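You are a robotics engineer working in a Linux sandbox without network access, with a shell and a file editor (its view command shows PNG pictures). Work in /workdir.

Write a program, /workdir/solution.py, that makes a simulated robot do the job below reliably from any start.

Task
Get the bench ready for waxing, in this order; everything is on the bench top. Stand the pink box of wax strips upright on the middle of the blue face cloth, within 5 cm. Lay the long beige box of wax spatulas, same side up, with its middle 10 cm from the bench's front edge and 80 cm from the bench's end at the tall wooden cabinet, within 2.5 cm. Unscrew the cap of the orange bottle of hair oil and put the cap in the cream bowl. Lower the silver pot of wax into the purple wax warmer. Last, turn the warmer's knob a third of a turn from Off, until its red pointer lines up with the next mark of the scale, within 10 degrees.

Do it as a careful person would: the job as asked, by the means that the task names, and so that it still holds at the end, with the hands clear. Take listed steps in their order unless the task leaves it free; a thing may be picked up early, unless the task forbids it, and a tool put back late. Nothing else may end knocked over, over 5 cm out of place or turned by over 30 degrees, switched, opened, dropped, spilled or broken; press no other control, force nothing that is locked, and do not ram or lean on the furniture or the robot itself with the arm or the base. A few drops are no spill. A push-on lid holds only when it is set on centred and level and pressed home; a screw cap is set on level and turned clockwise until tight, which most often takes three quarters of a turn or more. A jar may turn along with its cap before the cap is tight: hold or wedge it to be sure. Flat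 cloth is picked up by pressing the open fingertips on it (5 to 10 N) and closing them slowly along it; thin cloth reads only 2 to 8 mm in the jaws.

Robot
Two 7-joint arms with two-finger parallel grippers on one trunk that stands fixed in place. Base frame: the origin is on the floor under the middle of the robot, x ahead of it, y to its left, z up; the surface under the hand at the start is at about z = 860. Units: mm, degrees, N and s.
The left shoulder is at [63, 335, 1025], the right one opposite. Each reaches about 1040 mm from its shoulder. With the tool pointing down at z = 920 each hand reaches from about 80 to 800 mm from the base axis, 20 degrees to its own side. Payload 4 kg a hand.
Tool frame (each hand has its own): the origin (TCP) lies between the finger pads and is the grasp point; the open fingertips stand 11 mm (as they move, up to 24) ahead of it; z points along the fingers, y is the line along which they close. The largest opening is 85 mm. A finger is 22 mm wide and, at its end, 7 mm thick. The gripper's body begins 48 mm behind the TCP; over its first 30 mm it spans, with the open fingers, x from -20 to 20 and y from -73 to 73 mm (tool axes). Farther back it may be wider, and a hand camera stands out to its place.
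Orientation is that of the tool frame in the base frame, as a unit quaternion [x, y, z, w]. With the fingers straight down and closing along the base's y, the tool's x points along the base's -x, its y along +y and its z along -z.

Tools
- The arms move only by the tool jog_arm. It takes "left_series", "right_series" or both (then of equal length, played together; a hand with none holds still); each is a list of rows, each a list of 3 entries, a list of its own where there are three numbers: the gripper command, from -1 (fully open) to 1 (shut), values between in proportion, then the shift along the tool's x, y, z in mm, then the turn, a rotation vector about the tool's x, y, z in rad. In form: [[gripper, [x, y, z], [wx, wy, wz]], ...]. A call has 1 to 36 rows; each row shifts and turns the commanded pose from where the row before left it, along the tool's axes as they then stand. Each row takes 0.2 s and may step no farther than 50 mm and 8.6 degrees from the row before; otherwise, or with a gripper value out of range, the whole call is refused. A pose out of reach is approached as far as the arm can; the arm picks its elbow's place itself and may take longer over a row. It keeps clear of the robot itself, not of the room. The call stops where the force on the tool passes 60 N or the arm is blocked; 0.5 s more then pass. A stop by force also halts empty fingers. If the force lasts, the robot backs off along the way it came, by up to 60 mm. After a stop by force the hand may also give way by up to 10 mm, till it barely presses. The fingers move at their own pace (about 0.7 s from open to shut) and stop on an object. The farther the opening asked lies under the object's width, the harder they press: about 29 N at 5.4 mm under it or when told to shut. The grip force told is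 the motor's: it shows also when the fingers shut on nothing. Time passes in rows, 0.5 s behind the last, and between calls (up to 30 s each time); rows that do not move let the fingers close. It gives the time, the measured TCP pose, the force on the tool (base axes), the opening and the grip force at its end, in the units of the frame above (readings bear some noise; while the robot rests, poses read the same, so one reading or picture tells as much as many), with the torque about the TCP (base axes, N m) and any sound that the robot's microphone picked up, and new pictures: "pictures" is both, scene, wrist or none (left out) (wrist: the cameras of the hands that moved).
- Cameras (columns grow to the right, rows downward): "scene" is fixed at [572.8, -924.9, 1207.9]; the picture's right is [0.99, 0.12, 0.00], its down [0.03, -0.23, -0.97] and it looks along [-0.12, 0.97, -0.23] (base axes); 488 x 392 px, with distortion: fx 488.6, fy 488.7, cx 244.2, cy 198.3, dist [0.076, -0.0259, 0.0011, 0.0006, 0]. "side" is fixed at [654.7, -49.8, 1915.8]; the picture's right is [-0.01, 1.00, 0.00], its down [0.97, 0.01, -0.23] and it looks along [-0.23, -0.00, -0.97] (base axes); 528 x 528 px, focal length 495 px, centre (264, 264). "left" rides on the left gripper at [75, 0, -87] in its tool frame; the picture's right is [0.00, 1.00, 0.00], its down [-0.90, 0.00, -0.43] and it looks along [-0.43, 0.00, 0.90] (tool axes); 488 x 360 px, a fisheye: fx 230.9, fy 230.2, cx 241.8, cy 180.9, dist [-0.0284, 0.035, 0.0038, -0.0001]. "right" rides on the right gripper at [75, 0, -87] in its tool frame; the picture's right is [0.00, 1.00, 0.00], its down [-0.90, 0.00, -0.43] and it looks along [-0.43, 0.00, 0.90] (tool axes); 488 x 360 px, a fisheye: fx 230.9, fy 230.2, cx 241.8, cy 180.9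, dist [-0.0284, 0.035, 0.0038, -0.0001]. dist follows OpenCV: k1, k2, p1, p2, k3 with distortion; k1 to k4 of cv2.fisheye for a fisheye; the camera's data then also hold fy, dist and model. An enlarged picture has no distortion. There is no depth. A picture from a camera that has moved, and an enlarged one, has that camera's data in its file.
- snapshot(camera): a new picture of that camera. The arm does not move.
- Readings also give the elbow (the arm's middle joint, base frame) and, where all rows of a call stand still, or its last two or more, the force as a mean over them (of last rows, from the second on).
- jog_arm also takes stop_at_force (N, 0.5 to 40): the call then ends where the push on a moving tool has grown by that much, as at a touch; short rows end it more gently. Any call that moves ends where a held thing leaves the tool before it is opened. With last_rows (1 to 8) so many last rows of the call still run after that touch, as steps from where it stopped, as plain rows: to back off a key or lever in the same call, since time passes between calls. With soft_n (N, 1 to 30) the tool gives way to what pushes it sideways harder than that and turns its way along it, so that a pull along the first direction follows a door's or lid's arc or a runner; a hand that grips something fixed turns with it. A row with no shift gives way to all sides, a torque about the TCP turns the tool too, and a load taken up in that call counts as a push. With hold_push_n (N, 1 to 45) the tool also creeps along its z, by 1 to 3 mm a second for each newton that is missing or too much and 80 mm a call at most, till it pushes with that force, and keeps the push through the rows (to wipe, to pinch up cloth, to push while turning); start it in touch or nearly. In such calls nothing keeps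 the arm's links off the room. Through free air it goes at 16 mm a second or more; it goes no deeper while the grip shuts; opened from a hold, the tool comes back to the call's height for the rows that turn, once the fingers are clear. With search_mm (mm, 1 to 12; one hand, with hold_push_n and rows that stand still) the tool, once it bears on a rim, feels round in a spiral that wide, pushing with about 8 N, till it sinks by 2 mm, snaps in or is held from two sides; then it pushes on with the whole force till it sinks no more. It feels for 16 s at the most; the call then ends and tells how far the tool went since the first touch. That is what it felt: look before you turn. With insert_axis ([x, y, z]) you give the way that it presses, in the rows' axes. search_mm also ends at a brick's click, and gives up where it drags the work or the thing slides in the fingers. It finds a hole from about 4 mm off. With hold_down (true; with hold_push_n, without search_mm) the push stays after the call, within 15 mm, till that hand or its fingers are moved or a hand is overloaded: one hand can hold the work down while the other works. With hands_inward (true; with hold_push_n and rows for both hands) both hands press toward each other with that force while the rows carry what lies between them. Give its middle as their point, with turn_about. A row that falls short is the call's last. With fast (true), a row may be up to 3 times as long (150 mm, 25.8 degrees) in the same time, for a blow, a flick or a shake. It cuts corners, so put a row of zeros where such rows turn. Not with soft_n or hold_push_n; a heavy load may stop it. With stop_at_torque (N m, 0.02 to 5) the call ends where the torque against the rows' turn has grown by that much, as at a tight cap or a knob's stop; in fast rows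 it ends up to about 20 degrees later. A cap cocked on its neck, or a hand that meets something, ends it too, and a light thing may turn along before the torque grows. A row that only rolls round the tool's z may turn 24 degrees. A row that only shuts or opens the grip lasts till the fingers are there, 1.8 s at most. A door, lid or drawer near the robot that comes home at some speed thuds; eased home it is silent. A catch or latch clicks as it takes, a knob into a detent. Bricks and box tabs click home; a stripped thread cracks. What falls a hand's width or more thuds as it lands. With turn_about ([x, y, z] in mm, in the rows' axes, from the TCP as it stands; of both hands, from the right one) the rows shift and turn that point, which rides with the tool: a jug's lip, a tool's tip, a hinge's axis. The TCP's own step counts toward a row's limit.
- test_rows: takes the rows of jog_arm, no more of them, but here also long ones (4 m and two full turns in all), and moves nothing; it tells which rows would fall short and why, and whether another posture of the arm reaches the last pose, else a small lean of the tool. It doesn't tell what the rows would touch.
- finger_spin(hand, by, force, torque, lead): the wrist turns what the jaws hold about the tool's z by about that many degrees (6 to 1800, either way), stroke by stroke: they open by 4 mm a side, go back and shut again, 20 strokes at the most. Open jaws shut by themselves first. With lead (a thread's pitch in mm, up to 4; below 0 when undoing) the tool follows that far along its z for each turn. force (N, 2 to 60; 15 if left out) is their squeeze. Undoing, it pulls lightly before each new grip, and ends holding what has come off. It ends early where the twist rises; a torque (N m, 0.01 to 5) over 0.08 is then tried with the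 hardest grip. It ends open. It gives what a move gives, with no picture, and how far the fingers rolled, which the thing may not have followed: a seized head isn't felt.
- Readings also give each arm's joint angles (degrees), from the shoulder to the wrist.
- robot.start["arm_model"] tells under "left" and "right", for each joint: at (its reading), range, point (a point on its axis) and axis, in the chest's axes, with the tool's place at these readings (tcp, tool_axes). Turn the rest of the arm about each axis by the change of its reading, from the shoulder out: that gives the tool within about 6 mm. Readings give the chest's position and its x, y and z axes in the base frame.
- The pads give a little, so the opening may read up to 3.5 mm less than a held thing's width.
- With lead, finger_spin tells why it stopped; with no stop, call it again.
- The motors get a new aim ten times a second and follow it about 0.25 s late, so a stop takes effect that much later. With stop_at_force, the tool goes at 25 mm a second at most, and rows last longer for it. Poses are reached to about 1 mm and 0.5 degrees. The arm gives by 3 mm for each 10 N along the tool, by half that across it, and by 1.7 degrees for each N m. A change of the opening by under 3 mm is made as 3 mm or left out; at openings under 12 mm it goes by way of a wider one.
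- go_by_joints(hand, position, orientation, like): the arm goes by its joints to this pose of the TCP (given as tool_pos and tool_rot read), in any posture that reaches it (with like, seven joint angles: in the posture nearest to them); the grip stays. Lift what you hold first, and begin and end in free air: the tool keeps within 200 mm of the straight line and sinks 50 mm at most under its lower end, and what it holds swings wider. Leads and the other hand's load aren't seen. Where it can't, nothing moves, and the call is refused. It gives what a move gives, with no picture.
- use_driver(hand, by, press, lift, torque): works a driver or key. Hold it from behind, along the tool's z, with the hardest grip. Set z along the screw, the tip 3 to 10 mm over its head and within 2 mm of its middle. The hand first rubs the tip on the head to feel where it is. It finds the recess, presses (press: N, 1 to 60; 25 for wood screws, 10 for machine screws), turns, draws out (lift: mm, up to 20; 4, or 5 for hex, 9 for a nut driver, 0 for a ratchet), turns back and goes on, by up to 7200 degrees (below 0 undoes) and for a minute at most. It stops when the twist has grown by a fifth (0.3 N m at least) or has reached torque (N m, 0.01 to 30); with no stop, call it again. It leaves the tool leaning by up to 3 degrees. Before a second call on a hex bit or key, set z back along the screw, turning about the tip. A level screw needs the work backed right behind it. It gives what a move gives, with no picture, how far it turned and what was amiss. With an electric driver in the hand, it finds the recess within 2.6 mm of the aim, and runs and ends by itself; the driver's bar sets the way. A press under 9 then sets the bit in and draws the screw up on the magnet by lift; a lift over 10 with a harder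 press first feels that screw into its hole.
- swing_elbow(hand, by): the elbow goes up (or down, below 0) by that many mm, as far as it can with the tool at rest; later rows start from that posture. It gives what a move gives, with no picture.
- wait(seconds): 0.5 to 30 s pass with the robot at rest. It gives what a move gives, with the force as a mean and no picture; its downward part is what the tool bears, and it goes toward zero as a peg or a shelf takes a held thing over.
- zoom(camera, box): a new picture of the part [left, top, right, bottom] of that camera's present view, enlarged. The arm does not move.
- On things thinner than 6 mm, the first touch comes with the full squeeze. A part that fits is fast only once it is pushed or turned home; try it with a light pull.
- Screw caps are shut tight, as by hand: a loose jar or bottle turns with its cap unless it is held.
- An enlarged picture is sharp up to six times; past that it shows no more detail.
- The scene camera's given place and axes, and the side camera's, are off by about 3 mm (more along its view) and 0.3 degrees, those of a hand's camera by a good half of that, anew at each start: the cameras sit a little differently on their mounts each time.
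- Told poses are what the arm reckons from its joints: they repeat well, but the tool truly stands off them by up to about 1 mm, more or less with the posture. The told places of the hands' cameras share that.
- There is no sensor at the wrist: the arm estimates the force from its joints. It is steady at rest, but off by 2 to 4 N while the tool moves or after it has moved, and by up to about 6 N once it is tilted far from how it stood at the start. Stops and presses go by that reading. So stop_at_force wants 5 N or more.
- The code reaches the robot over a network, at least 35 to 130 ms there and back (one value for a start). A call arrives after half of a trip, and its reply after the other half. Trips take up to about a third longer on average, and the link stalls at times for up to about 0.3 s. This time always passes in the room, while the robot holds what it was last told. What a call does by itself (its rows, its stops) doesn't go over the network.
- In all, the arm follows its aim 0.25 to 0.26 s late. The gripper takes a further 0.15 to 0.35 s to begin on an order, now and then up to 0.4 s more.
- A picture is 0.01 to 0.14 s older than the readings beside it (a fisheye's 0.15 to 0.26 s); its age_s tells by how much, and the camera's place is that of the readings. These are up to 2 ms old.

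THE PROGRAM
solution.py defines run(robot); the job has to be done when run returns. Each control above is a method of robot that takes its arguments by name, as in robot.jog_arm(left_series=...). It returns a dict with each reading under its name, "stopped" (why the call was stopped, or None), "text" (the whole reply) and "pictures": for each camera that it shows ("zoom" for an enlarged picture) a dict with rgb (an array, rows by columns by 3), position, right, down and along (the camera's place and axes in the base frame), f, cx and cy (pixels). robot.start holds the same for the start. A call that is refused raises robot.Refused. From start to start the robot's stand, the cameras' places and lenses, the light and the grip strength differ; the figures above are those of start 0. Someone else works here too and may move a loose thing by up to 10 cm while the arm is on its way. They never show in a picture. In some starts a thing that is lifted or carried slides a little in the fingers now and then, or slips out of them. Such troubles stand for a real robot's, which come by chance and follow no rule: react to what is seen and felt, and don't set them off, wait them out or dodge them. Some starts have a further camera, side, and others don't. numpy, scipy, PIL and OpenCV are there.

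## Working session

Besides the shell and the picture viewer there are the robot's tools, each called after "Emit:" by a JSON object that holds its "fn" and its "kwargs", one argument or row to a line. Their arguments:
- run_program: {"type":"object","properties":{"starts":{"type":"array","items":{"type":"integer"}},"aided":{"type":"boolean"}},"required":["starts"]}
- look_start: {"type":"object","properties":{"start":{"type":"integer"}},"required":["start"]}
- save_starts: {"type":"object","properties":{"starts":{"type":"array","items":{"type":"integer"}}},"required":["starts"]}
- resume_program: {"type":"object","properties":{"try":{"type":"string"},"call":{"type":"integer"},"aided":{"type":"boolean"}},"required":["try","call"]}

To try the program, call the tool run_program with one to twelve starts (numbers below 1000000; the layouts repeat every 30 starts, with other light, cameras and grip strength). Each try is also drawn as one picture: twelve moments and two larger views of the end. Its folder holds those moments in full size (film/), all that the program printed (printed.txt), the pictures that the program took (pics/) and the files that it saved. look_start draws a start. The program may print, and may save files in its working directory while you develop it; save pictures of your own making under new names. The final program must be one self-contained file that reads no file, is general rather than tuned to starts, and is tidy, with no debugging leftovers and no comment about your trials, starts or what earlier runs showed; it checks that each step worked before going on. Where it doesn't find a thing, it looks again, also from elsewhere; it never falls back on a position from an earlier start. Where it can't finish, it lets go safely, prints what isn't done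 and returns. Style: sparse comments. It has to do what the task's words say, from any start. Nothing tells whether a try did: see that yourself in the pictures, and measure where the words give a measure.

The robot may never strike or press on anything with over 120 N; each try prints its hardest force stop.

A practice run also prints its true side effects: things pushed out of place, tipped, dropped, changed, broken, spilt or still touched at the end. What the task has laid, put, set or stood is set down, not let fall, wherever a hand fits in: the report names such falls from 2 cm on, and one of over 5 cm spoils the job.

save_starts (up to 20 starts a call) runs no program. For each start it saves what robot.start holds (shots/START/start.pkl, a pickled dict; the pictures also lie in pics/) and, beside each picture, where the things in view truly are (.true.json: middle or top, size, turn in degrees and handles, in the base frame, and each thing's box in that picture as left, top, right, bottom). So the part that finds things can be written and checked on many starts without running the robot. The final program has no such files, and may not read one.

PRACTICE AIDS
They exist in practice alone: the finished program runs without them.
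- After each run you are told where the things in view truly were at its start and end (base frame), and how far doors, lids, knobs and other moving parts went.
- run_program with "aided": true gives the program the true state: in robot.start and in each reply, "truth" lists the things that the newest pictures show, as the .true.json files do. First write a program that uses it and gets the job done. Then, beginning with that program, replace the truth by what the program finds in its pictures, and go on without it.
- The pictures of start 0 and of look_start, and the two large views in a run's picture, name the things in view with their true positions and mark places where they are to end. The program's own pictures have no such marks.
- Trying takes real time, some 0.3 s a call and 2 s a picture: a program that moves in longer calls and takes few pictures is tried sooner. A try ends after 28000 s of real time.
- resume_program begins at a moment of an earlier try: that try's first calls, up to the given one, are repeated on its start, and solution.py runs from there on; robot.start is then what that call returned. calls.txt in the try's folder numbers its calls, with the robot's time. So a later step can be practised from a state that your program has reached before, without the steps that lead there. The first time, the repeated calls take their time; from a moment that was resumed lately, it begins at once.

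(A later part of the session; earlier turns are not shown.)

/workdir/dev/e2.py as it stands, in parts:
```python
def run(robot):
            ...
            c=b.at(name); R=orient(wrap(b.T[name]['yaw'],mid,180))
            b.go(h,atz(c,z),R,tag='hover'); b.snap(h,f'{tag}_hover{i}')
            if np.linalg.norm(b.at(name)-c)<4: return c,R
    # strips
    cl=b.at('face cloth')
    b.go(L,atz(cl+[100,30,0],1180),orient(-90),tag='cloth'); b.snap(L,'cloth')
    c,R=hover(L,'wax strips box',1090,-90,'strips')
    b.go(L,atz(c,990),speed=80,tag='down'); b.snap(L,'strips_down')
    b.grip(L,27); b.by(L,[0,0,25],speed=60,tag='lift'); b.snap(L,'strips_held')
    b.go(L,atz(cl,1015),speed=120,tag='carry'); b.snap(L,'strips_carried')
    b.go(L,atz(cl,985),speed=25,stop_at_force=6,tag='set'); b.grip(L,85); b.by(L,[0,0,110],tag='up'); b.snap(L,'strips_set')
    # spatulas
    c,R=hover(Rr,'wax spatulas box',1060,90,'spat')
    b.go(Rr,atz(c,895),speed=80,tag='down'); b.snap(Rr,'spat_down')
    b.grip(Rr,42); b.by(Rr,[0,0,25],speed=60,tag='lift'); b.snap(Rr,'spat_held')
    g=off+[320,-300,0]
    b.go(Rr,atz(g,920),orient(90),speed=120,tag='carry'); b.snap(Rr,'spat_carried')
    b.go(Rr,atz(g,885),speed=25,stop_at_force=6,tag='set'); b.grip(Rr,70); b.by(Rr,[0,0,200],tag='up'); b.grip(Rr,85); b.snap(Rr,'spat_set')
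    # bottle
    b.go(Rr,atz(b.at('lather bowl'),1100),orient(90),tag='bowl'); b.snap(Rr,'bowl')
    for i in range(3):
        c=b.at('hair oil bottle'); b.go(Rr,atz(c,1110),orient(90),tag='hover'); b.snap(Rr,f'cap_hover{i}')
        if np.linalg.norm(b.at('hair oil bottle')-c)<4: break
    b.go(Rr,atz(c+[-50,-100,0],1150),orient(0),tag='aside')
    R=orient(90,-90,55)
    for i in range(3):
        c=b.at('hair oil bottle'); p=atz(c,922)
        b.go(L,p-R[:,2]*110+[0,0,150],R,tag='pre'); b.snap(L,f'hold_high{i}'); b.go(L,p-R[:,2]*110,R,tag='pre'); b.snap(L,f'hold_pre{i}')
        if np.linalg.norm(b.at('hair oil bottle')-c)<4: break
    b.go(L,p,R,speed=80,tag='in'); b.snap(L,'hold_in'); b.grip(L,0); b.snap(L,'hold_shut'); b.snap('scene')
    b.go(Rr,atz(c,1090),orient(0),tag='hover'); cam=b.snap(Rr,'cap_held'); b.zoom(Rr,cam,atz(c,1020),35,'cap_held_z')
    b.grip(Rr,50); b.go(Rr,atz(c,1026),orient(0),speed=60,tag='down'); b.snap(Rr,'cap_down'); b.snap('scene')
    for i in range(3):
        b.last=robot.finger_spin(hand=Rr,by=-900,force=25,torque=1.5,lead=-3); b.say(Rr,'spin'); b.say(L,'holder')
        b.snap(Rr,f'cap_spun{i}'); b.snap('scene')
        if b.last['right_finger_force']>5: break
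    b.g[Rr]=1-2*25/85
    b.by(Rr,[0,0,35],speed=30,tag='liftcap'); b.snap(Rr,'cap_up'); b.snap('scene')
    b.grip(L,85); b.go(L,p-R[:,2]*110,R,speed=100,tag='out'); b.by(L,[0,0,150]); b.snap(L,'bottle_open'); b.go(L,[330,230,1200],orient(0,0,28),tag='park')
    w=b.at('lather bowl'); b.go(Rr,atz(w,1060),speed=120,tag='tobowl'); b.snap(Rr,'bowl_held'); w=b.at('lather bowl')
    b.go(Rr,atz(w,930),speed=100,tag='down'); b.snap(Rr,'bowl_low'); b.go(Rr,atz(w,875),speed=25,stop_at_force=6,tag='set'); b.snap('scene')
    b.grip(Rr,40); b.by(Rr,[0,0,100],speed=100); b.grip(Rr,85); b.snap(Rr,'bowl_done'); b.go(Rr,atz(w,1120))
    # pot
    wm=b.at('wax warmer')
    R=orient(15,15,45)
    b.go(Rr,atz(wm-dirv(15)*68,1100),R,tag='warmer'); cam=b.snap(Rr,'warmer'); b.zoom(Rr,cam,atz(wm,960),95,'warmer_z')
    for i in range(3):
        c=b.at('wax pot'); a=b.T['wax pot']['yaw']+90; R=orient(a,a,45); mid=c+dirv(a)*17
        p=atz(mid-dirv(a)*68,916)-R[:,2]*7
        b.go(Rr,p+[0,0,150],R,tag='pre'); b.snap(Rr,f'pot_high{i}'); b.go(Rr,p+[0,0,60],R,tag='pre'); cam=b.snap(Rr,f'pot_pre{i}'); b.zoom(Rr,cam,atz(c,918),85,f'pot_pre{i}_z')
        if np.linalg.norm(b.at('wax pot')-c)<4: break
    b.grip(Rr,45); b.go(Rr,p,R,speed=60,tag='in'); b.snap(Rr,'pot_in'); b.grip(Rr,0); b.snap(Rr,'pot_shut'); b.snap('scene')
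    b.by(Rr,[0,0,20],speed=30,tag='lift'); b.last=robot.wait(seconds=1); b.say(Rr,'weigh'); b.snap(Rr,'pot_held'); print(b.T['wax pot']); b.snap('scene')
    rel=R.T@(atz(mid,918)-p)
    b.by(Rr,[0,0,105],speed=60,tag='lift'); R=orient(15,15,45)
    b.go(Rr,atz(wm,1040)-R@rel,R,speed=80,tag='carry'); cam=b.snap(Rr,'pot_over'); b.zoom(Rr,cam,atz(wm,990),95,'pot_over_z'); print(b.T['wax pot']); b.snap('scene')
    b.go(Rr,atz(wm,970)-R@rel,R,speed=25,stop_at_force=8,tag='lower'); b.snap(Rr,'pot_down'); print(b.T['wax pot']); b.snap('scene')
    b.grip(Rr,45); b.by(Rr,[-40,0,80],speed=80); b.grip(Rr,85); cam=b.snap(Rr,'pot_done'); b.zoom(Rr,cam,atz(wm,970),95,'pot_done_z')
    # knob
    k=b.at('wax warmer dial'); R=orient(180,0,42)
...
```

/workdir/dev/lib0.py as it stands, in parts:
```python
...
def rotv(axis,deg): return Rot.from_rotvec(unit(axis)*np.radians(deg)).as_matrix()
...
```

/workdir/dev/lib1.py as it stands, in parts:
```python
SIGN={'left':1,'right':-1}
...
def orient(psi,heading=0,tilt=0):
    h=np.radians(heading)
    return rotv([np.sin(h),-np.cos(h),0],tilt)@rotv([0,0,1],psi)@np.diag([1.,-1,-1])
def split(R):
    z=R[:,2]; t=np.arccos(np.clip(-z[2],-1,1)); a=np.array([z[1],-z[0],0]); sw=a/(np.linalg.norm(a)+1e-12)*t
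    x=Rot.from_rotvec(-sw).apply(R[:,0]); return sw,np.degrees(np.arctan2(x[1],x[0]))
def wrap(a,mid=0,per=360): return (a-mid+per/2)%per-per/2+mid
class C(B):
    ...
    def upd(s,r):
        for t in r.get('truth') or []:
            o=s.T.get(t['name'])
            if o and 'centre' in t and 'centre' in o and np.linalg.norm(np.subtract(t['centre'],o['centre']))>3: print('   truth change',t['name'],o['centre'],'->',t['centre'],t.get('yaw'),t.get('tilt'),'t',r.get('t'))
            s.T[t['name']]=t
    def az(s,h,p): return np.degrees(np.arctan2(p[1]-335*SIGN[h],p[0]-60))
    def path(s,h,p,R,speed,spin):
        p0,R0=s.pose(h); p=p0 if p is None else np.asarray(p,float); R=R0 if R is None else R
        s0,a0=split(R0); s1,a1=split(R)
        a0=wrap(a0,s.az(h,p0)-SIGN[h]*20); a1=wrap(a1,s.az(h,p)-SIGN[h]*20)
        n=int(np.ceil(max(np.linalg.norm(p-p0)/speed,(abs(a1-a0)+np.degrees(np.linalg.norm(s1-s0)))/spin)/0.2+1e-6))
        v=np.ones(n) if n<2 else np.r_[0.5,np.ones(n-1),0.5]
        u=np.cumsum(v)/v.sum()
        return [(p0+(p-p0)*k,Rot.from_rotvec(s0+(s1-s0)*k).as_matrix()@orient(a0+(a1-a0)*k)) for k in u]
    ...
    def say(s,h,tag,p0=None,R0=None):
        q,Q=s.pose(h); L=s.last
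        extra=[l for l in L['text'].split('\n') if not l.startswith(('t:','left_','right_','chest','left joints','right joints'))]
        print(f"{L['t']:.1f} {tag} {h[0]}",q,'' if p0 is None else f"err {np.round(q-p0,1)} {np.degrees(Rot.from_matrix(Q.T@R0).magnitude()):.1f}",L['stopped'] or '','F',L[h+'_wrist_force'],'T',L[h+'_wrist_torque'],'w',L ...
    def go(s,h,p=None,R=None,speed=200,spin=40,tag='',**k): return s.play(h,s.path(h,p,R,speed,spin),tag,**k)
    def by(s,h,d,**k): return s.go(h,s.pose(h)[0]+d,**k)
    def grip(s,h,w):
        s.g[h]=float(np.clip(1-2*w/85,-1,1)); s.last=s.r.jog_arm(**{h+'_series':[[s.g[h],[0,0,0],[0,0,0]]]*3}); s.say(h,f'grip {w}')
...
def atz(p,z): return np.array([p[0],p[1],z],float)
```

```bash
cd /workdir; cut -c1-420 runs/004_start0/printed.txt | sed -e 's/  */ /g' | head -70
```

```text
9.1 survey l [ 330.1 230.3 1200.2] err [0.1 0.3 0.2] 0.3 F [1.7, -1.1, 0.2] T [0.24, 0.39, 0.15] w 85.3 0.0 J [ 7 -22 -16 100 5 75 -23]
18.1 survey r [ 330.2 -230.2 1200.2] err [ 0.2 -0.2 0.2] 0.3 F [-2.4, 1.5, 1.2] T [-0.07, -0.5, -0.19] w 85.3 0.0 J [ 6 -22 -16 100 4 75 -22]
22.2 cloth l [ 460.2 379.2 1179.2] err [-0.8 0.2 -0.8] 0.4 F [0.8, -0.5, 2.1] T [0.12, 0.27, -0.07] w 85.3 0.0 J [ 4 13 15 68 -3 100 100]
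25.1 hover l [ 338.8 70.1 1091.2] err [-1.2 0.1 1.2] 0.1 F [0.0, 0.5, -0.7] T [0.02, 0.17, -0.12] w 85.3 0.0 J [37 10 -7 88 1 83 46]
27.3 down l [340.3 69.9 989.7] err [ 0.3 -0.1 -0.3] 0.2 F [0.4, -1.2, 0.3] T [0.3, 0.35, 0.09] w 85.3 0.1 J [ 39 14 -4 102 1 65 46]
29.9 grip 27 l [340.3 69.9 990. ] F [0.5, -1.1, 0.4] T [0.29, 0.35, 0.09] w 29.6 10.6 J [ 39 14 -4 102 1 65 46]
31.3 lift l [ 340.3 70.1 1015.7] err [0. 0.2 0.7] 0.0 F [0.2, -1.4, -1.1] T [0.42, 0.19, -0.11] w 29.6 10.4 J [39 12 -4 98 1 69 46]
 truth change wax strips box [340.0, 70.0, 935.0] -> [340.0, 70.0, 961.0] -90.0 0 t None
34.6 carry l [ 361.1 349. 1014.7] err [ 0.1 0. -0.3] 0.0 F [0.2, 0.1, -0.9] T [-0.01, -0.13, 0.02] w 29.6 10.3 J [ 10 1 14 112 0 67 94]
 truth change wax strips box [340.0, 70.0, 961.0] -> [361.0, 349.0, 959.0] -90.0 0 t None
36.6 set l [362.3 348.7 994.3] err [ 1.3 -0.3 9.3] 0.1 stopped in row 7 (left hand): the force on the tool changed by as much as was asked; the commanded pose now lies on the row's line, as far along as the tool got F [0.7, -1.1, 2.7] T [0.21, 0.25, -0.07] w 29.6 10.5 J [ 10 3 14 114 -1 63 95] stopped in row 7 (left hand): the force on the tool changed by as much as was asked; the commanded pose now lies on th
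38.5 grip 85 l [361.2 348.5 993.5] F [0.4, -0.5, 0.1] T [0.12, 0.22, -0.05] w 85.3 0.0 J [ 10 2 14 114 -1 63 95]
39.9 up l [ 362.1 348.3 1104.3] err [ 0.9 -0.2 0.8] 0.3 F [0.5, 0.4, -0.5] T [-0.01, 0.19, -0.08] w 85.3 0.0 J [10 -2 14 98 0 84 93]
 truth change wax strips box [361.0, 349.0, 959.0] -> [361.0, 348.0, 940.0] -90.0 0 t None
43.8 hover r [ 380.3 -119.9 1060.5] err [0.3 0.1 0.5] 0.2 F [-1.0, 1.3, 1.9] T [-0.32, -0.31, 0.13] w 85.3 0.0 J [ 18 12 -18 92 4 78 53]
46.8 down r [ 380.4 -119.3 895. ] err [0.4 0.7 0. ] 0.2 F [-1.1, 1.2, 2.3] T [-0.43, -0.17, 0.16] w 85.3 0.1 J [ 20 22 -17 111 9 48 48]
49.2 grip 42 r [ 380.3 -119.3 895.3] F [-1.3, 1.3, 2.2] T [-0.37, -0.13, 0.19] w 44.5 8.4 J [ 20 22 -17 111 9 48 48]
50.6 lift r [ 380.3 -119.6 920.4] err [ 0. -0.3 0.1] 0.0 F [-1.9, 2.4, 0.9] T [-0.44, -0.39, -0.1] w 44.5 9.1 J [ 20 20 -18 109 8 52 49]
 truth change wax spatulas box [380.0, -120.0, 885.0] -> [380.0, -120.0, 910.0] -90.0 0 t None
53.1 carry r [ 319.6 -300.1 920. ] err [-0.4 -0.1 0. ] 0.0 F [-0.1, 2.2, 2.7] T [-0.22, -0.18, -0.2] w 44.5 9.8 J [ -5 5 -12 128 1 47 82]
 truth change wax spatulas box [380.0, -120.0, 910.0] -> [320.0, -301.0, 910.0] -90.0 0 t None
55.4 set r [ 320.7 -300.1 895.4] err [ 0.7 -0.1 10.4] 0.0 stopped in row 8 (right hand): the force on the tool changed by as much as was asked; the commanded pose now lies on the row's line, as far along as the tool got F [-1.7, -0.2, -0.7] T [-0.01, -0.4, 0.04] w 44.5 9.5 J [ -4 8 -12 131 3 41 81] stopped in row 8 (right hand): the force on the tool changed by as much as was asked; the commanded pose now lies
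57.1 grip 70 r [ 320.6 -300.1 895.3] F [-1.2, -0.4, 1.1] T [0.04, -0.37, 0.09] w 69.9 0.0 J [ -4 8 -12 131 3 41 81]
59.1 up r [ 320.3 -300.3 1095.2] err [-0.3 -0.2 -0.1] 0.0 F [1.8, 0.6, 1.3] T [-0.01, 0.06, -0.17] w 69.9 0.0 J [ -5 -7 -10 104 -1 83 86]
60.7 grip 85 r [ 320. -299.9 1095.4] F [1.7, 1.0, 1.3] T [-0.04, 0.09, -0.17] w 85.3 0.0 J [ -5 -7 -10 104 -1 83 86]
 truth change wax spatulas box [320.0, -301.0, 910.0] -> [321.0, -301.0, 885.0] -90.0 0 t None
62.7 bowl r [ 449.8 -451.5 1099.1] err [-0.2 -1.5 -0.9] 0.2 F [-1.7, 0.2, 1.6] T [-0.05, -0.42, 0.03] w 85.3 0.1 J [-16 13 2 82 0 85 108]
64.5 hover r [ 480.9 -318.5 1110.1] err [0.9 1.5 0.1] 0.2 F [-0.9, 0.3, 3.7] T [0.08, -0.19, -0.14] w 85.3 0.0 J [-2 15 -4 77 1 88 88]
67.8 aside r [ 429.8 -420.1 1150.1] err [-0.2 -0.1 0.1] 0.4 F [-1.0, 1.6, 0.8] T [-0.2, -0.19, -0.07] w 85.3 0.1 J [-5 9 11 78 -2 93 16]
74.7 pre l [ 479.7 -229.9 1135.5] err [-0.3 -0. 0.4] 0.3 F [2.2, -1.2, -1.0] T [0.07, 0.19, -0.55] w 85.3 0.0 J [ 40 30 6 73 -60 55 -98]
76.3 pre l [ 481.3 -229. 984.5] err [ 1.3 0.9 -0.6] 0.1 F [2.8, -0.8, -0.5] T [0.09, 0.28, -0.52] w 85.3 0.1 J [ 36 40 0 87 -75 43 -72]
 truth change heated hair roller [600.0, -500.0, 891.0] -> [830.0, -232.0, 938.0] -90.0 0 t None
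 truth change heated hair roller [830.0, -232.0, 938.0] -> [830.0, -190.0, 938.0] -90.0 0 t None
78.6 in l [ 479.3 -321. 922.6] err [-0.7 -1. 0.6] 0.4 F [1.8, -1.2, -0.2] T [0.24, 0.17, -0.32] w 85.3 0.1 J [ 42 51 -2 76 -78 36 -72]
 truth change heated hair roller [830.0, -190.0, 938.0] -> [600.0, -500.0, 891.0] -90.0 0 t None
80.9 grip 0 l [ 479.6 -320.6 922.5] F [1.3, -2.0, 0.0] T [0.29, 0.11, -0.28] w 35.1 28.1 J [ 42 51 -2 76 -77 36 -73]
82.8 hover r [ 479.7 -320. 1089.8] err [-0.3 0. -0.2] 0.3 F [-1.3, 0.6, 1.2] T [0.01, -0.24, -0.02] w 85.3 0.1 J [ 6 15 6 81 -1 84 0]
84.8 grip 50 r [ 479.6 -320.1 1089.8] F [-1.3, 0.6, 1.1] T [0.02, -0.23, -0.02] w 49.9 0.0 J [ 6 15 6 81 -1 84 0]
86.8 down r [ 479.8 -320. 1026.1] err [-0.2 0. 0.1] 0.3 F [-1.3, -0.6, 3.1] T [-0.12, -0.2, -0.06] w 49.9 0.1 J [ 5 16 6 91 -2 73 0]
116.6 spin r [ 477.6 -322.3 1035.7] it has come off its thread and is still held F [-0.9, 0.5, 1.3] T [-0.01, -0.09, -0.12] w 28.9 29.0 J [-45 47 -94 88 47 94 173] fingers rolled: -400.0 strokes: 3 stopped: it has come off its thread and is still held
116.6 holder l [ 479.1 -320.6 922.6] it has come off its thread and is still held F [1.6, -0.5, -1.5] T [-0.08, 0.14, -0.35] w 35.1 28.9 J [ 42 51 -2 76 -78 36 -73] fingers rolled: -400.0 strokes: 3 stopped: it has come off its thread and is still held
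 truth change hair oil bottle cap [480.0, -320.0, 1015.0] -> [478.0, -321.0, 1024.0] -51.0 0 t None
118.7 liftcap r [ 478. -322.3 1070.5] err [ 0.4 0. -0.2] 0.1 F [0.3, -0.7, 0.9] T [0.16, -0.09, -0.05] w 28.9 18.1 J [-44 45 -96 83 45 99 175]
 truth change hair oil bottle cap [478.0, -321.0, 1024.0] -> [478.0, -321.0, 1059.0] -51.0 0 t None
120.9 grip 85 l [ 478.9 -320.7 922.6] F [1.7, -0.6, -1.6] T [-0.06, 0.14, -0.34] w 85.3 0.0 J [ 42 51 -2 76 -78 36 -72]
122.8 out l [ 480. -229.4 985.6] err [0. 0.5 0.5] 0.2 F [2.2, -0.9, -1.2] T [0.11, 0.19, -0.58] w 85.3 0.1 J [ 35 39 -2 87 -74 42 -71]
124.4 l [ 480.4 -230.6 1135.8] err [ 0.4 -1.2 0.2] 0.4 F [3.0, -0.6, -0.7] T [0.06, 0.38, -0.54] w 85.3 0.1 J [ 39 31 5 73 -58 55 -99]
 truth change heated hair roller [600.0, -500.0, 891.0] -> [830.0, -316.0, 938.0] -90.0 0 t None
 truth change heated hair roller [830.0, -316.0, 938.0] -> [830.0, -358.0, 938.0] -90.0 0 t None
129.1 park l [ 329.7 230.9 1199. ] err [-0.3 0.9 -1. ] 0.3 F [1.3, -1.2, 0.4] T [0.04, 0.2, 0.32] w 85.3 0.1 J [ 48 -21 5 101 21 79 -43]
131.0 tobowl r [ 450. -450.3 1060.4] err [ 0. -0.3 0.4] 0.2 F [-0.4, 0.9, 2.2] T [-0.21, -0.18, 0.02] w 28.9 17.7 J [ -56 63 -119 86 61 117 175]
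 truth change hair oil bottle cap [478.0, -321.0, 1059.0] -> [451.0, -449.0, 1049.0] -51.0 1 t None
 truth change heated hair roller [830.0, -358.0, 938.0] -> [600.0, -500.0, 891.0] -90.0 0 t None
133.3 down r [ 450.4 -449.5 929.3] err [ 0.4 0.5 -0.7] 0.2 F [-0.1, -0.6, 1.4] T [0.18, -0.31, -0.06] w 28.9 17.9 J [ -59 73 -110 102 68 105 171]
 truth change hair oil bottle cap [451.0, -449.0, 1049.0] -> [451.0, -449.0, 918.0] -51.0 0 t None
136.2 set r [ 449.8 -449.9 887.7] err [-0.2 0.1 12.7] 0.1 stopped in row 11 (right hand): the force on the tool changed by as much as was asked; the commanded pose now lies on the row's line, as far along as the tool got F [-1.2, -0.3, 2.8] T [0.08, -0.19, -0.06] w 28.9 17.6 J [ -60 76 -106 106 72 101 170] stopped in row 11 (right hand): the force on the tool changed by as much as was asked; the commanded po
 truth change hair oil bottle cap [451.0, -449.0, 918.0] -> [451.0, -449.0, 876.0] -51.0 0 t None
137.9 grip 40 r [ 449.8 -449.9 887.6] F [-0.8, -0.7, 1.5] T [0.02, -0.21, -0.07] w 39.5 0.1 J [ -60 76 -106 106 72 101 170]
139.9 r [ 449.2 -449.8 987.7] err [-0.6 0.1 0.1] 0.0 F [-0.6, 1.7, 2.9] T [-0.3, -0.22, -0.14] w 40.0 0.0 J [ -59 67 -112 96 63 108 174]
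141.6 grip 85 r [ 449.3 -449.8 987.7] F [-0.6, 1.6, 3.0] T [-0.28, -0.22, -0.14] w 85.3 0.0 J [ -59 67 -112 96 63 108 174]
 truth change hair oil bottle cap [451.0, -449.0, 876.0] -> [454.0, -446.0, 874.0] -52.0 0 t None
143.1 r [ 448.9 -448.6 1069.4] err [ -1.1 1.4 -50.6] 0.0 F [-1.8, -0.7, 2.1] T [0.14, -0.33, 0.0] w 85.3 0.1 J [ -56 62 -119 85 60 118 176] right hand out of reach, approached as far as the arm can: row 4 (row 4: joint 6, 7 at its end (1 is at the shoulder); short by 34.0 mm and 0.0 degrees)
143.9 warmer r [ 450.5 -445.1 1069.3] err [-283.8 -387.5 -30.7] 156.7 F [-2.1, -0.8, 2.4] T [0.19, -0.47, 0.07] w 85.3 0.1 J [ -56 62 -119 86 60 117 176] right hand out of reach, approached as far as the arm can: row 1 (row 1: joint 6, 7 at its end (1 is at the shoulder); short by 6.0 mm and 2.0 degrees)
145.0 pre r [ 450.8 -435. 1068. ] err [ -25.3 -435. -2.9] 140.2 F [-1.3, -0.3, 2.8] T [0.13, -0.43, 0.0] w 85.3 0.0 J [ -55 63 -121 88 62 118 175] right hand out of reach, approached as far as the arm can: row 2 (row 2: joint 6, 7 at its end (1 is at the shoulder); short by 18.0 mm and 6.0 degrees)
146.1 pre r [ 450.4 -413.6 1063.4] err [ -25.7 -413.6 82.5] 134.7 F [-0.7, 0.3, 2.8] T [-0.04, -0.23, -0.06] w 85.3 0.0 J [ -52 64 -124 91 63 117 175] right hand out of reach, approached as far as the arm can: row 2 (row 2: joint 6, 7 at its end (1 is at the shoulder); short by 8.0 mm and 3.0 degrees)
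148.1 grip 45 r [ 450.4 -413.8 1063.5] F [-0.6, 0.4, 2.8] T [-0.03, -0.22, -0.05] w 45.2 0.1 J [ -52 64 -124 91 63 117 175]
150.0 in r [ 450. -396.1 1056.5] err [ -26.1 -396.1 135.6] 129.9 F [-1.0, 0.2, 1.2] T [0.07, -0.4, 0.06] w 45.2 0.0 J [ -50 66 -126 94 64 118 175] right hand out of reach, approached as far as the arm can: row 1 (row 1: joint 6, 7 at its end (1 is at the shoulder); short by 12.0 mm and 4.0 degrees)
151.8 grip 0 r [ 450. -396.1 1056.5] F [-1.0, 0.2, 1.3] T [0.06, -0.41, 0.07] w 0.0 20.9 J [ -50 66 -126 94 64 118 175]
153.2 lift r [ 449. -395. 1063.6] err [ -1. 1.1 -12.9] 0.5 F [0.1, -0.1, 1.1] T [0.08, -0.21, -0.06] w 0.0 20.5 J [ -50 65 -127 94 64 118 175] right hand out of reach, approached as far as the arm can: row 3 (row 3: joint 6, 7 at its end (1 is at the shoulder); short by 6.0 mm and 0.0 degrees)
154.8 weigh r [ 449. -395.1 1063.5] F [0.1, 0.0, 1.1] T [0.07, -0.21, -0.07] w 0.0 20.3 J [ -50 65 -127 94 64 118 175]
```

View /workdir/runs/004_start0/film.png

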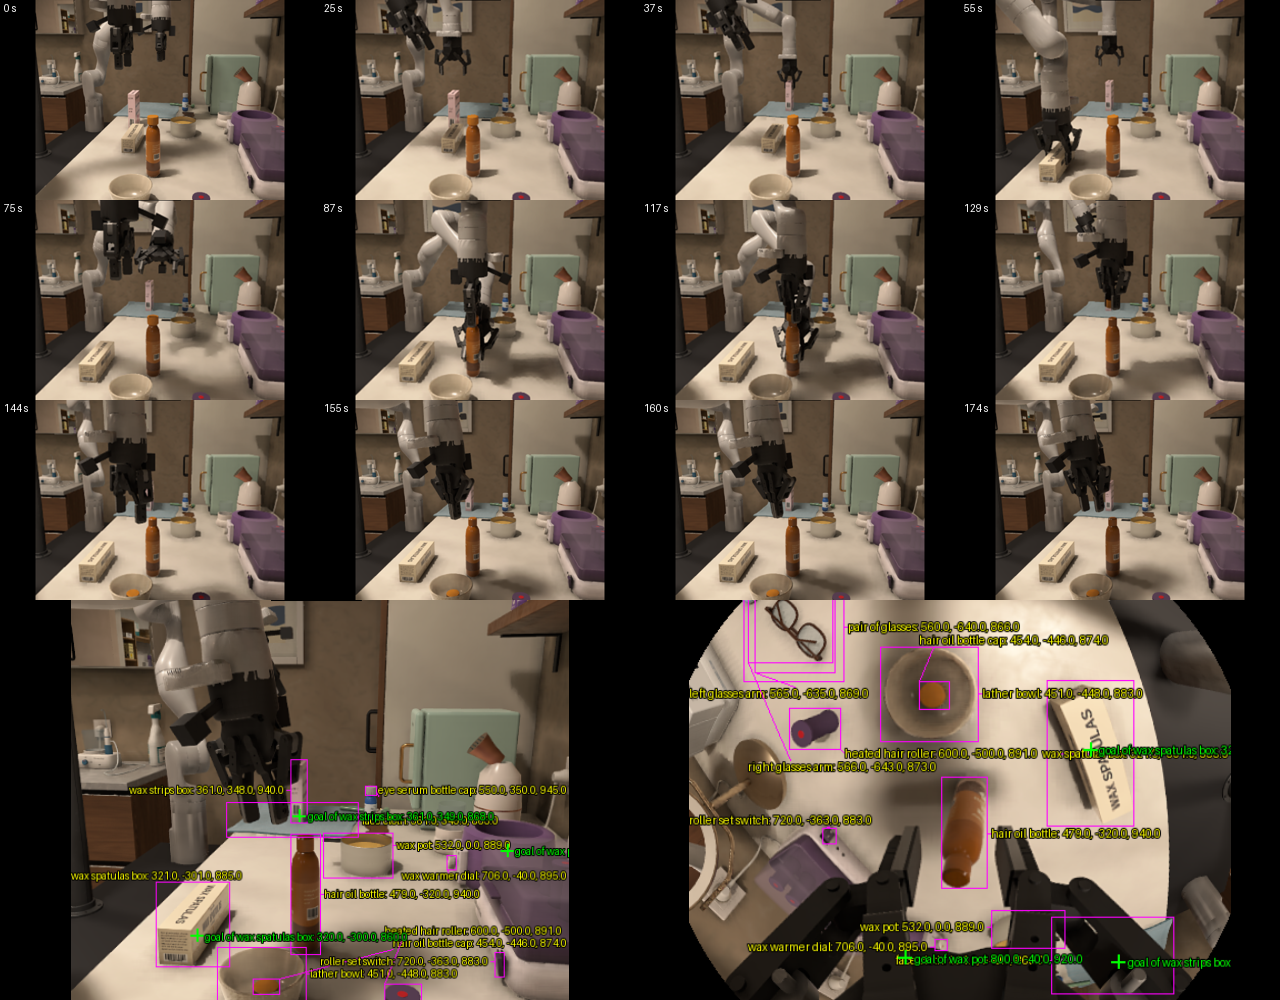

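```bash
cd /workdir; python3 - <<'E'
s=open('dev/lib1.py').read()
s=s.replace("a0=wrap(a0,s.az(h,p0)-SIGN[h]*20);","a0=wrap(a0,s.wind(h));")
s=s.replace("    def path(s,","""    def wind(s,h):
        m=s.r.start['arm_model'][h]; q1=np.array(s.last[h+'_joint angles']); q0=np.array([0,10,0,90,0,80,0.]); a=0
        for u in np.linspace(0,1,25):
            R=np.eye(3)
            for ax,d in zip(m['axis'],q0+(q1-q0)*u-m['at']): R=R@rotv(ax,d)
            a=wrap(split(R@np.array(m['tool_axes']).T)[1],a)
        return a
    def path(s,""")
s=s.replace("L['stopped'] or '','F'","'F'").replace("*extra)","*[e[:150] for e in extra])")
s=s.replace("if o and 'centre' in t","if o and 'roller' not in t['name'] and 'centre' in t")
open('dev/lib1.py','w').write(s)
s=open('dev/e2.py').read()
s=s.replace("b.go(Rr,atz(c+[-50,-100,0],1150),orient(0),tag='aside')","b.go(Rr,atz(c+[-50,-100,0],1150),orient(-90),tag='aside')")
s=s.replace("b.go(Rr,atz(c,1090),orient(0)","b.go(Rr,atz(c,1090),orient(-90)").replace("atz(c,1026),orient(0)","atz(c,1030),orient(-90)")
s=s.replace("b.go(Rr,atz(w,1060),speed=120,tag='tobowl')","b.go(Rr,atz(w,1070),orient(90),speed=120,tag='tobowl')")
s=s.replace("b.grip(L,27)","b.grip(L,0)").replace("b.grip(Rr,42)","b.grip(Rr,0)").replace("b.grip(Rr,40); b.by(Rr,[0,0,100]","b.grip(Rr,36); b.by(Rr,[0,0,100]")
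open('dev/e2.py','w').write(s)
E
cat dev/lib0.py dev/lib1.py dev/e2.py > solution.py
```

```text
(no output)
```

Emit:
{"fn": "run_program", "kwargs": {
  "starts": [1],
  "aided": true
}}

```text
start 1: the program crashed; ended at 205 s after 142 calls; force stops 0; side effects: wax warmer was pushed out of place; wax pot was dropped, not set down; wax pot was let fall 10 cm into its place; picture: runs/005_start1/film.png
truly, at the start (base frame, mm): wax strips box middle [440.0, 70.0, 935.0], turned -90.0 degrees; face cloth middle [461.0, 349.0, 863.0], its own corners [[306.0, 508.0, 863.0], [303.0, 205.0, 863.0], [607.0, 197.0, 863.0], [609.0, 499.0, 866.0]], 100% lying open; wax spatulas box middle [480.0, -120.0, 885.0], turned -90.0 degrees; grooming bench front top [445.0, -470.0, 860.0], turned -90.0 degrees; hair oil bottle middle [580.0, -320.0, 940.0], turned -90.0 degrees; wax pot middle [632.0, 0.0, 889.0], turned -90.0 degrees; wax warmer top [900.0, -40.0, 920.0], turned -90.0 degrees; wax warmer dial middle [806.0, -40.0, 895.0], turned to 0.0 degrees (shut 0.0, open 240.0); hair oil bottle cap middle [580.0, -320.0, 1015.0], turned -90.0 degrees; lather bowl middle [550.0, -450.0, 883.0], turned -90.0 degrees; hair piece middle [672.0, 187.0, 863.0], its own corners [[635.0, 308.0, 863.0], [641.0, 67.0, 863.0], [701.0, 66.0, 864.0], [696.0, 307.0, 863.0]], 100% lying open; eye serum bottle cap middle [650.0, 350.0, 945.0], turned -90.0 degrees
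truly, at the end (base frame, mm): wax strips box middle [461.0, 349.0, 940.0], turned -90.0 degrees; face cloth middle [461.0, 349.0, 863.0], its own corners [[306.0, 508.0, 863.0], [303.0, 205.0, 863.0], [607.0, 197.0, 863.0], [609.0, 499.0, 866.0]], 100% lying open; wax spatulas box middle [420.0, -300.0, 885.0], turned -90.0 degrees; grooming bench front top [445.0, -470.0, 860.0], turned -90.0 degrees; hair oil bottle middle [579.0, -320.0, 940.0], turned -90.0 degrees; wax pot middle [861.0, -106.0, 889.0], turned -4.0 degrees; wax warmer top [991.0, -33.0, 920.0], turned -85.0 degrees; wax warmer dial middle [897.0, -41.0, 895.0], turned to 0.6 degrees (shut 0.0, open 240.0); wax warmer middle [988.0, -33.0, 911.0], turned -85.0 degrees; face steamer switch middle [920.0, 88.0, 925.0], turned to -8.0 degrees (shut -8.0, open 8.0); heated hair roller middle [957.0, -201.0, 938.0], turned -98.0 degrees; face steamer middle [885.0, 140.0, 957.0], turned -90.0 degrees; steamer water tank middle [828.0, 139.0, 927.0], turned -90.0 degrees; wax warmer cord middle [1078.0, -63.0, 900.0]; heated hair roller middle [952.0, -242.0, 938.0], turned -98.0 degrees; wax warmer plug middle [1072.0, -70.0, 1010.0], turned -90.0 degrees
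truly, parts that move: wax warmer dial turns from 0 (shut) to 240 (open) degrees: 0 at the start, 0 to 0.6 on the way, 0.6 at the end; beauty fridge door turns from 0 (shut) to 110 (open) degrees: 0 at the start, 0 to 0 on the way, 0 at the end; face roller stone turns from 0 (shut) to 360 (open) degrees: 7.1 at the start, 7 to 7.1 on the way, 7 at the end; beauty fridge switch turns from -8 (shut) to 8 (open) degrees: -8 at the start, -8 to -8 on the way, -8 at the end; left glasses arm turns from 0 (shut) to 88 (open) degrees: -0 at the start, -0 to -0 on the way, -0 at the end; roller set switch turns from -8 (shut) to 8 (open) degrees: -8 at the start, -8 to -8 on the way, -8 at the end; roller set lid turns from 0 (shut) to 85 (open) degrees: -0 at the start, -0 to -0 on the way, -0 at the end; right glasses arm turns from 0 (shut) to 88 (open) degrees: -0 at the start, -0 to -0 on the way, -0 at the end
] err [ 2.6 -4.5 27.7] 2.1 F [-4.9, 2.3, 0.9] T [0.31, -0.3, -0.11] w 20.4 7.9 J [  8  58 -25  57  46  25 124] stops so far: 2 stopped in row 10 (right hand): the arm was blocked; the commanded pose is now the measured one
195.4 grip 40 r [875.6 -55.6 931.7]  F [0.1, 0.5, 1.1] T [0.44, -0.25, 0.21] w 39.6 0.0 J [  8  58 -26  57  45  25 124] stops so far: 2
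   truth change wax pot [850.0, -97.0, 889.0] -> [859.0, -107.0, 889.0] -7.0 0 t None
   truth change wax warmer dial [894.0, -33.0, 895.0] -> [896.0, -38.0, 895.0] None None t None
0.0
198.9 turn -20 r [873.3 -40.3 917.4] err [ 0.3  4.6 13.9] 1.4 F [-7.3, 5.2, 13.1] T [0.68, -0.48, 0.21] w 38.8 11.9 J [ 28  70 -13  29  56  58 138] stops so far: 2
200.4 grip 20 r [871.5 -41.6 921.6]  F [-9.9, -0.5, 5.0] T [0.48, -0.29, 0.09] w 22.4 3.9 J [ 29  69 -12  29  56  59 138] stops so far: 2 stopped in row 1 (right hand): the held thing left the tool; the commanded pose is now the measured one
201.8 turn 20 r [873.9 -46.  923. ] err [ 0.9  5.1 19.5] 30.9 F [-3.8, -0.5, 1.8] T [0.4, -0.1, 0.21] w 20.8 2.2 J [ 24  65 -15  38  53  51 133] stops so far: 2 stopped in row 3 (right hand): the held thing left the tool; the commanded pose is now the measured one
204.3 grip 40 r [872.8 -46.3 923. ]  F [-0.6, -0.7, -0.7] T [0.42, -0.12, 0.25] w 40.0 0.1 J [ 24  64 -15  38  53  51 133] stops so far: 2
   truth change wax warmer dial [896.0, -38.0, 895.0] -> [897.0, -41.0, 895.0] None None t None
0.6
Traceback (most recent call last):
  File "solution.py", line 223, in run
    turn(a,0); b.by(Rr,[-40,0,30],speed=60); b.by(Rr,[-40,0,200])
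    ~~~~^^^^^
  File "solution.py", line 219, in turn
    b.play(Rr,[(k+rotv([1,0,0],a)@(p-k),rotv([1,0,0],a)@R) for a in np.linspace(a0,a1,n+1)[1:]],tag=f'turn {a1}')
    ~~~~~~^^^^^^^^^^^^^^^^^^^^^^^^^^^^^^^^^^^^^^^^^^^^^^^^^^^^^^^^^^^^^^^^^^^^^^^^^^^^^^^^^^^^^^^^^^^^^^^^^^^^^^^
  File "solution.py", line 114, in play
    s.last=s.r.jog_arm(**{h+'_series':rows[i:i+36]},**k)
           ~~~~~~~~~~~^^^^^^^^^^^^^^^^^^^^^^^^^^^^^^^^^^
Refused: row 1 steps farther than a row can; nothing moved
```

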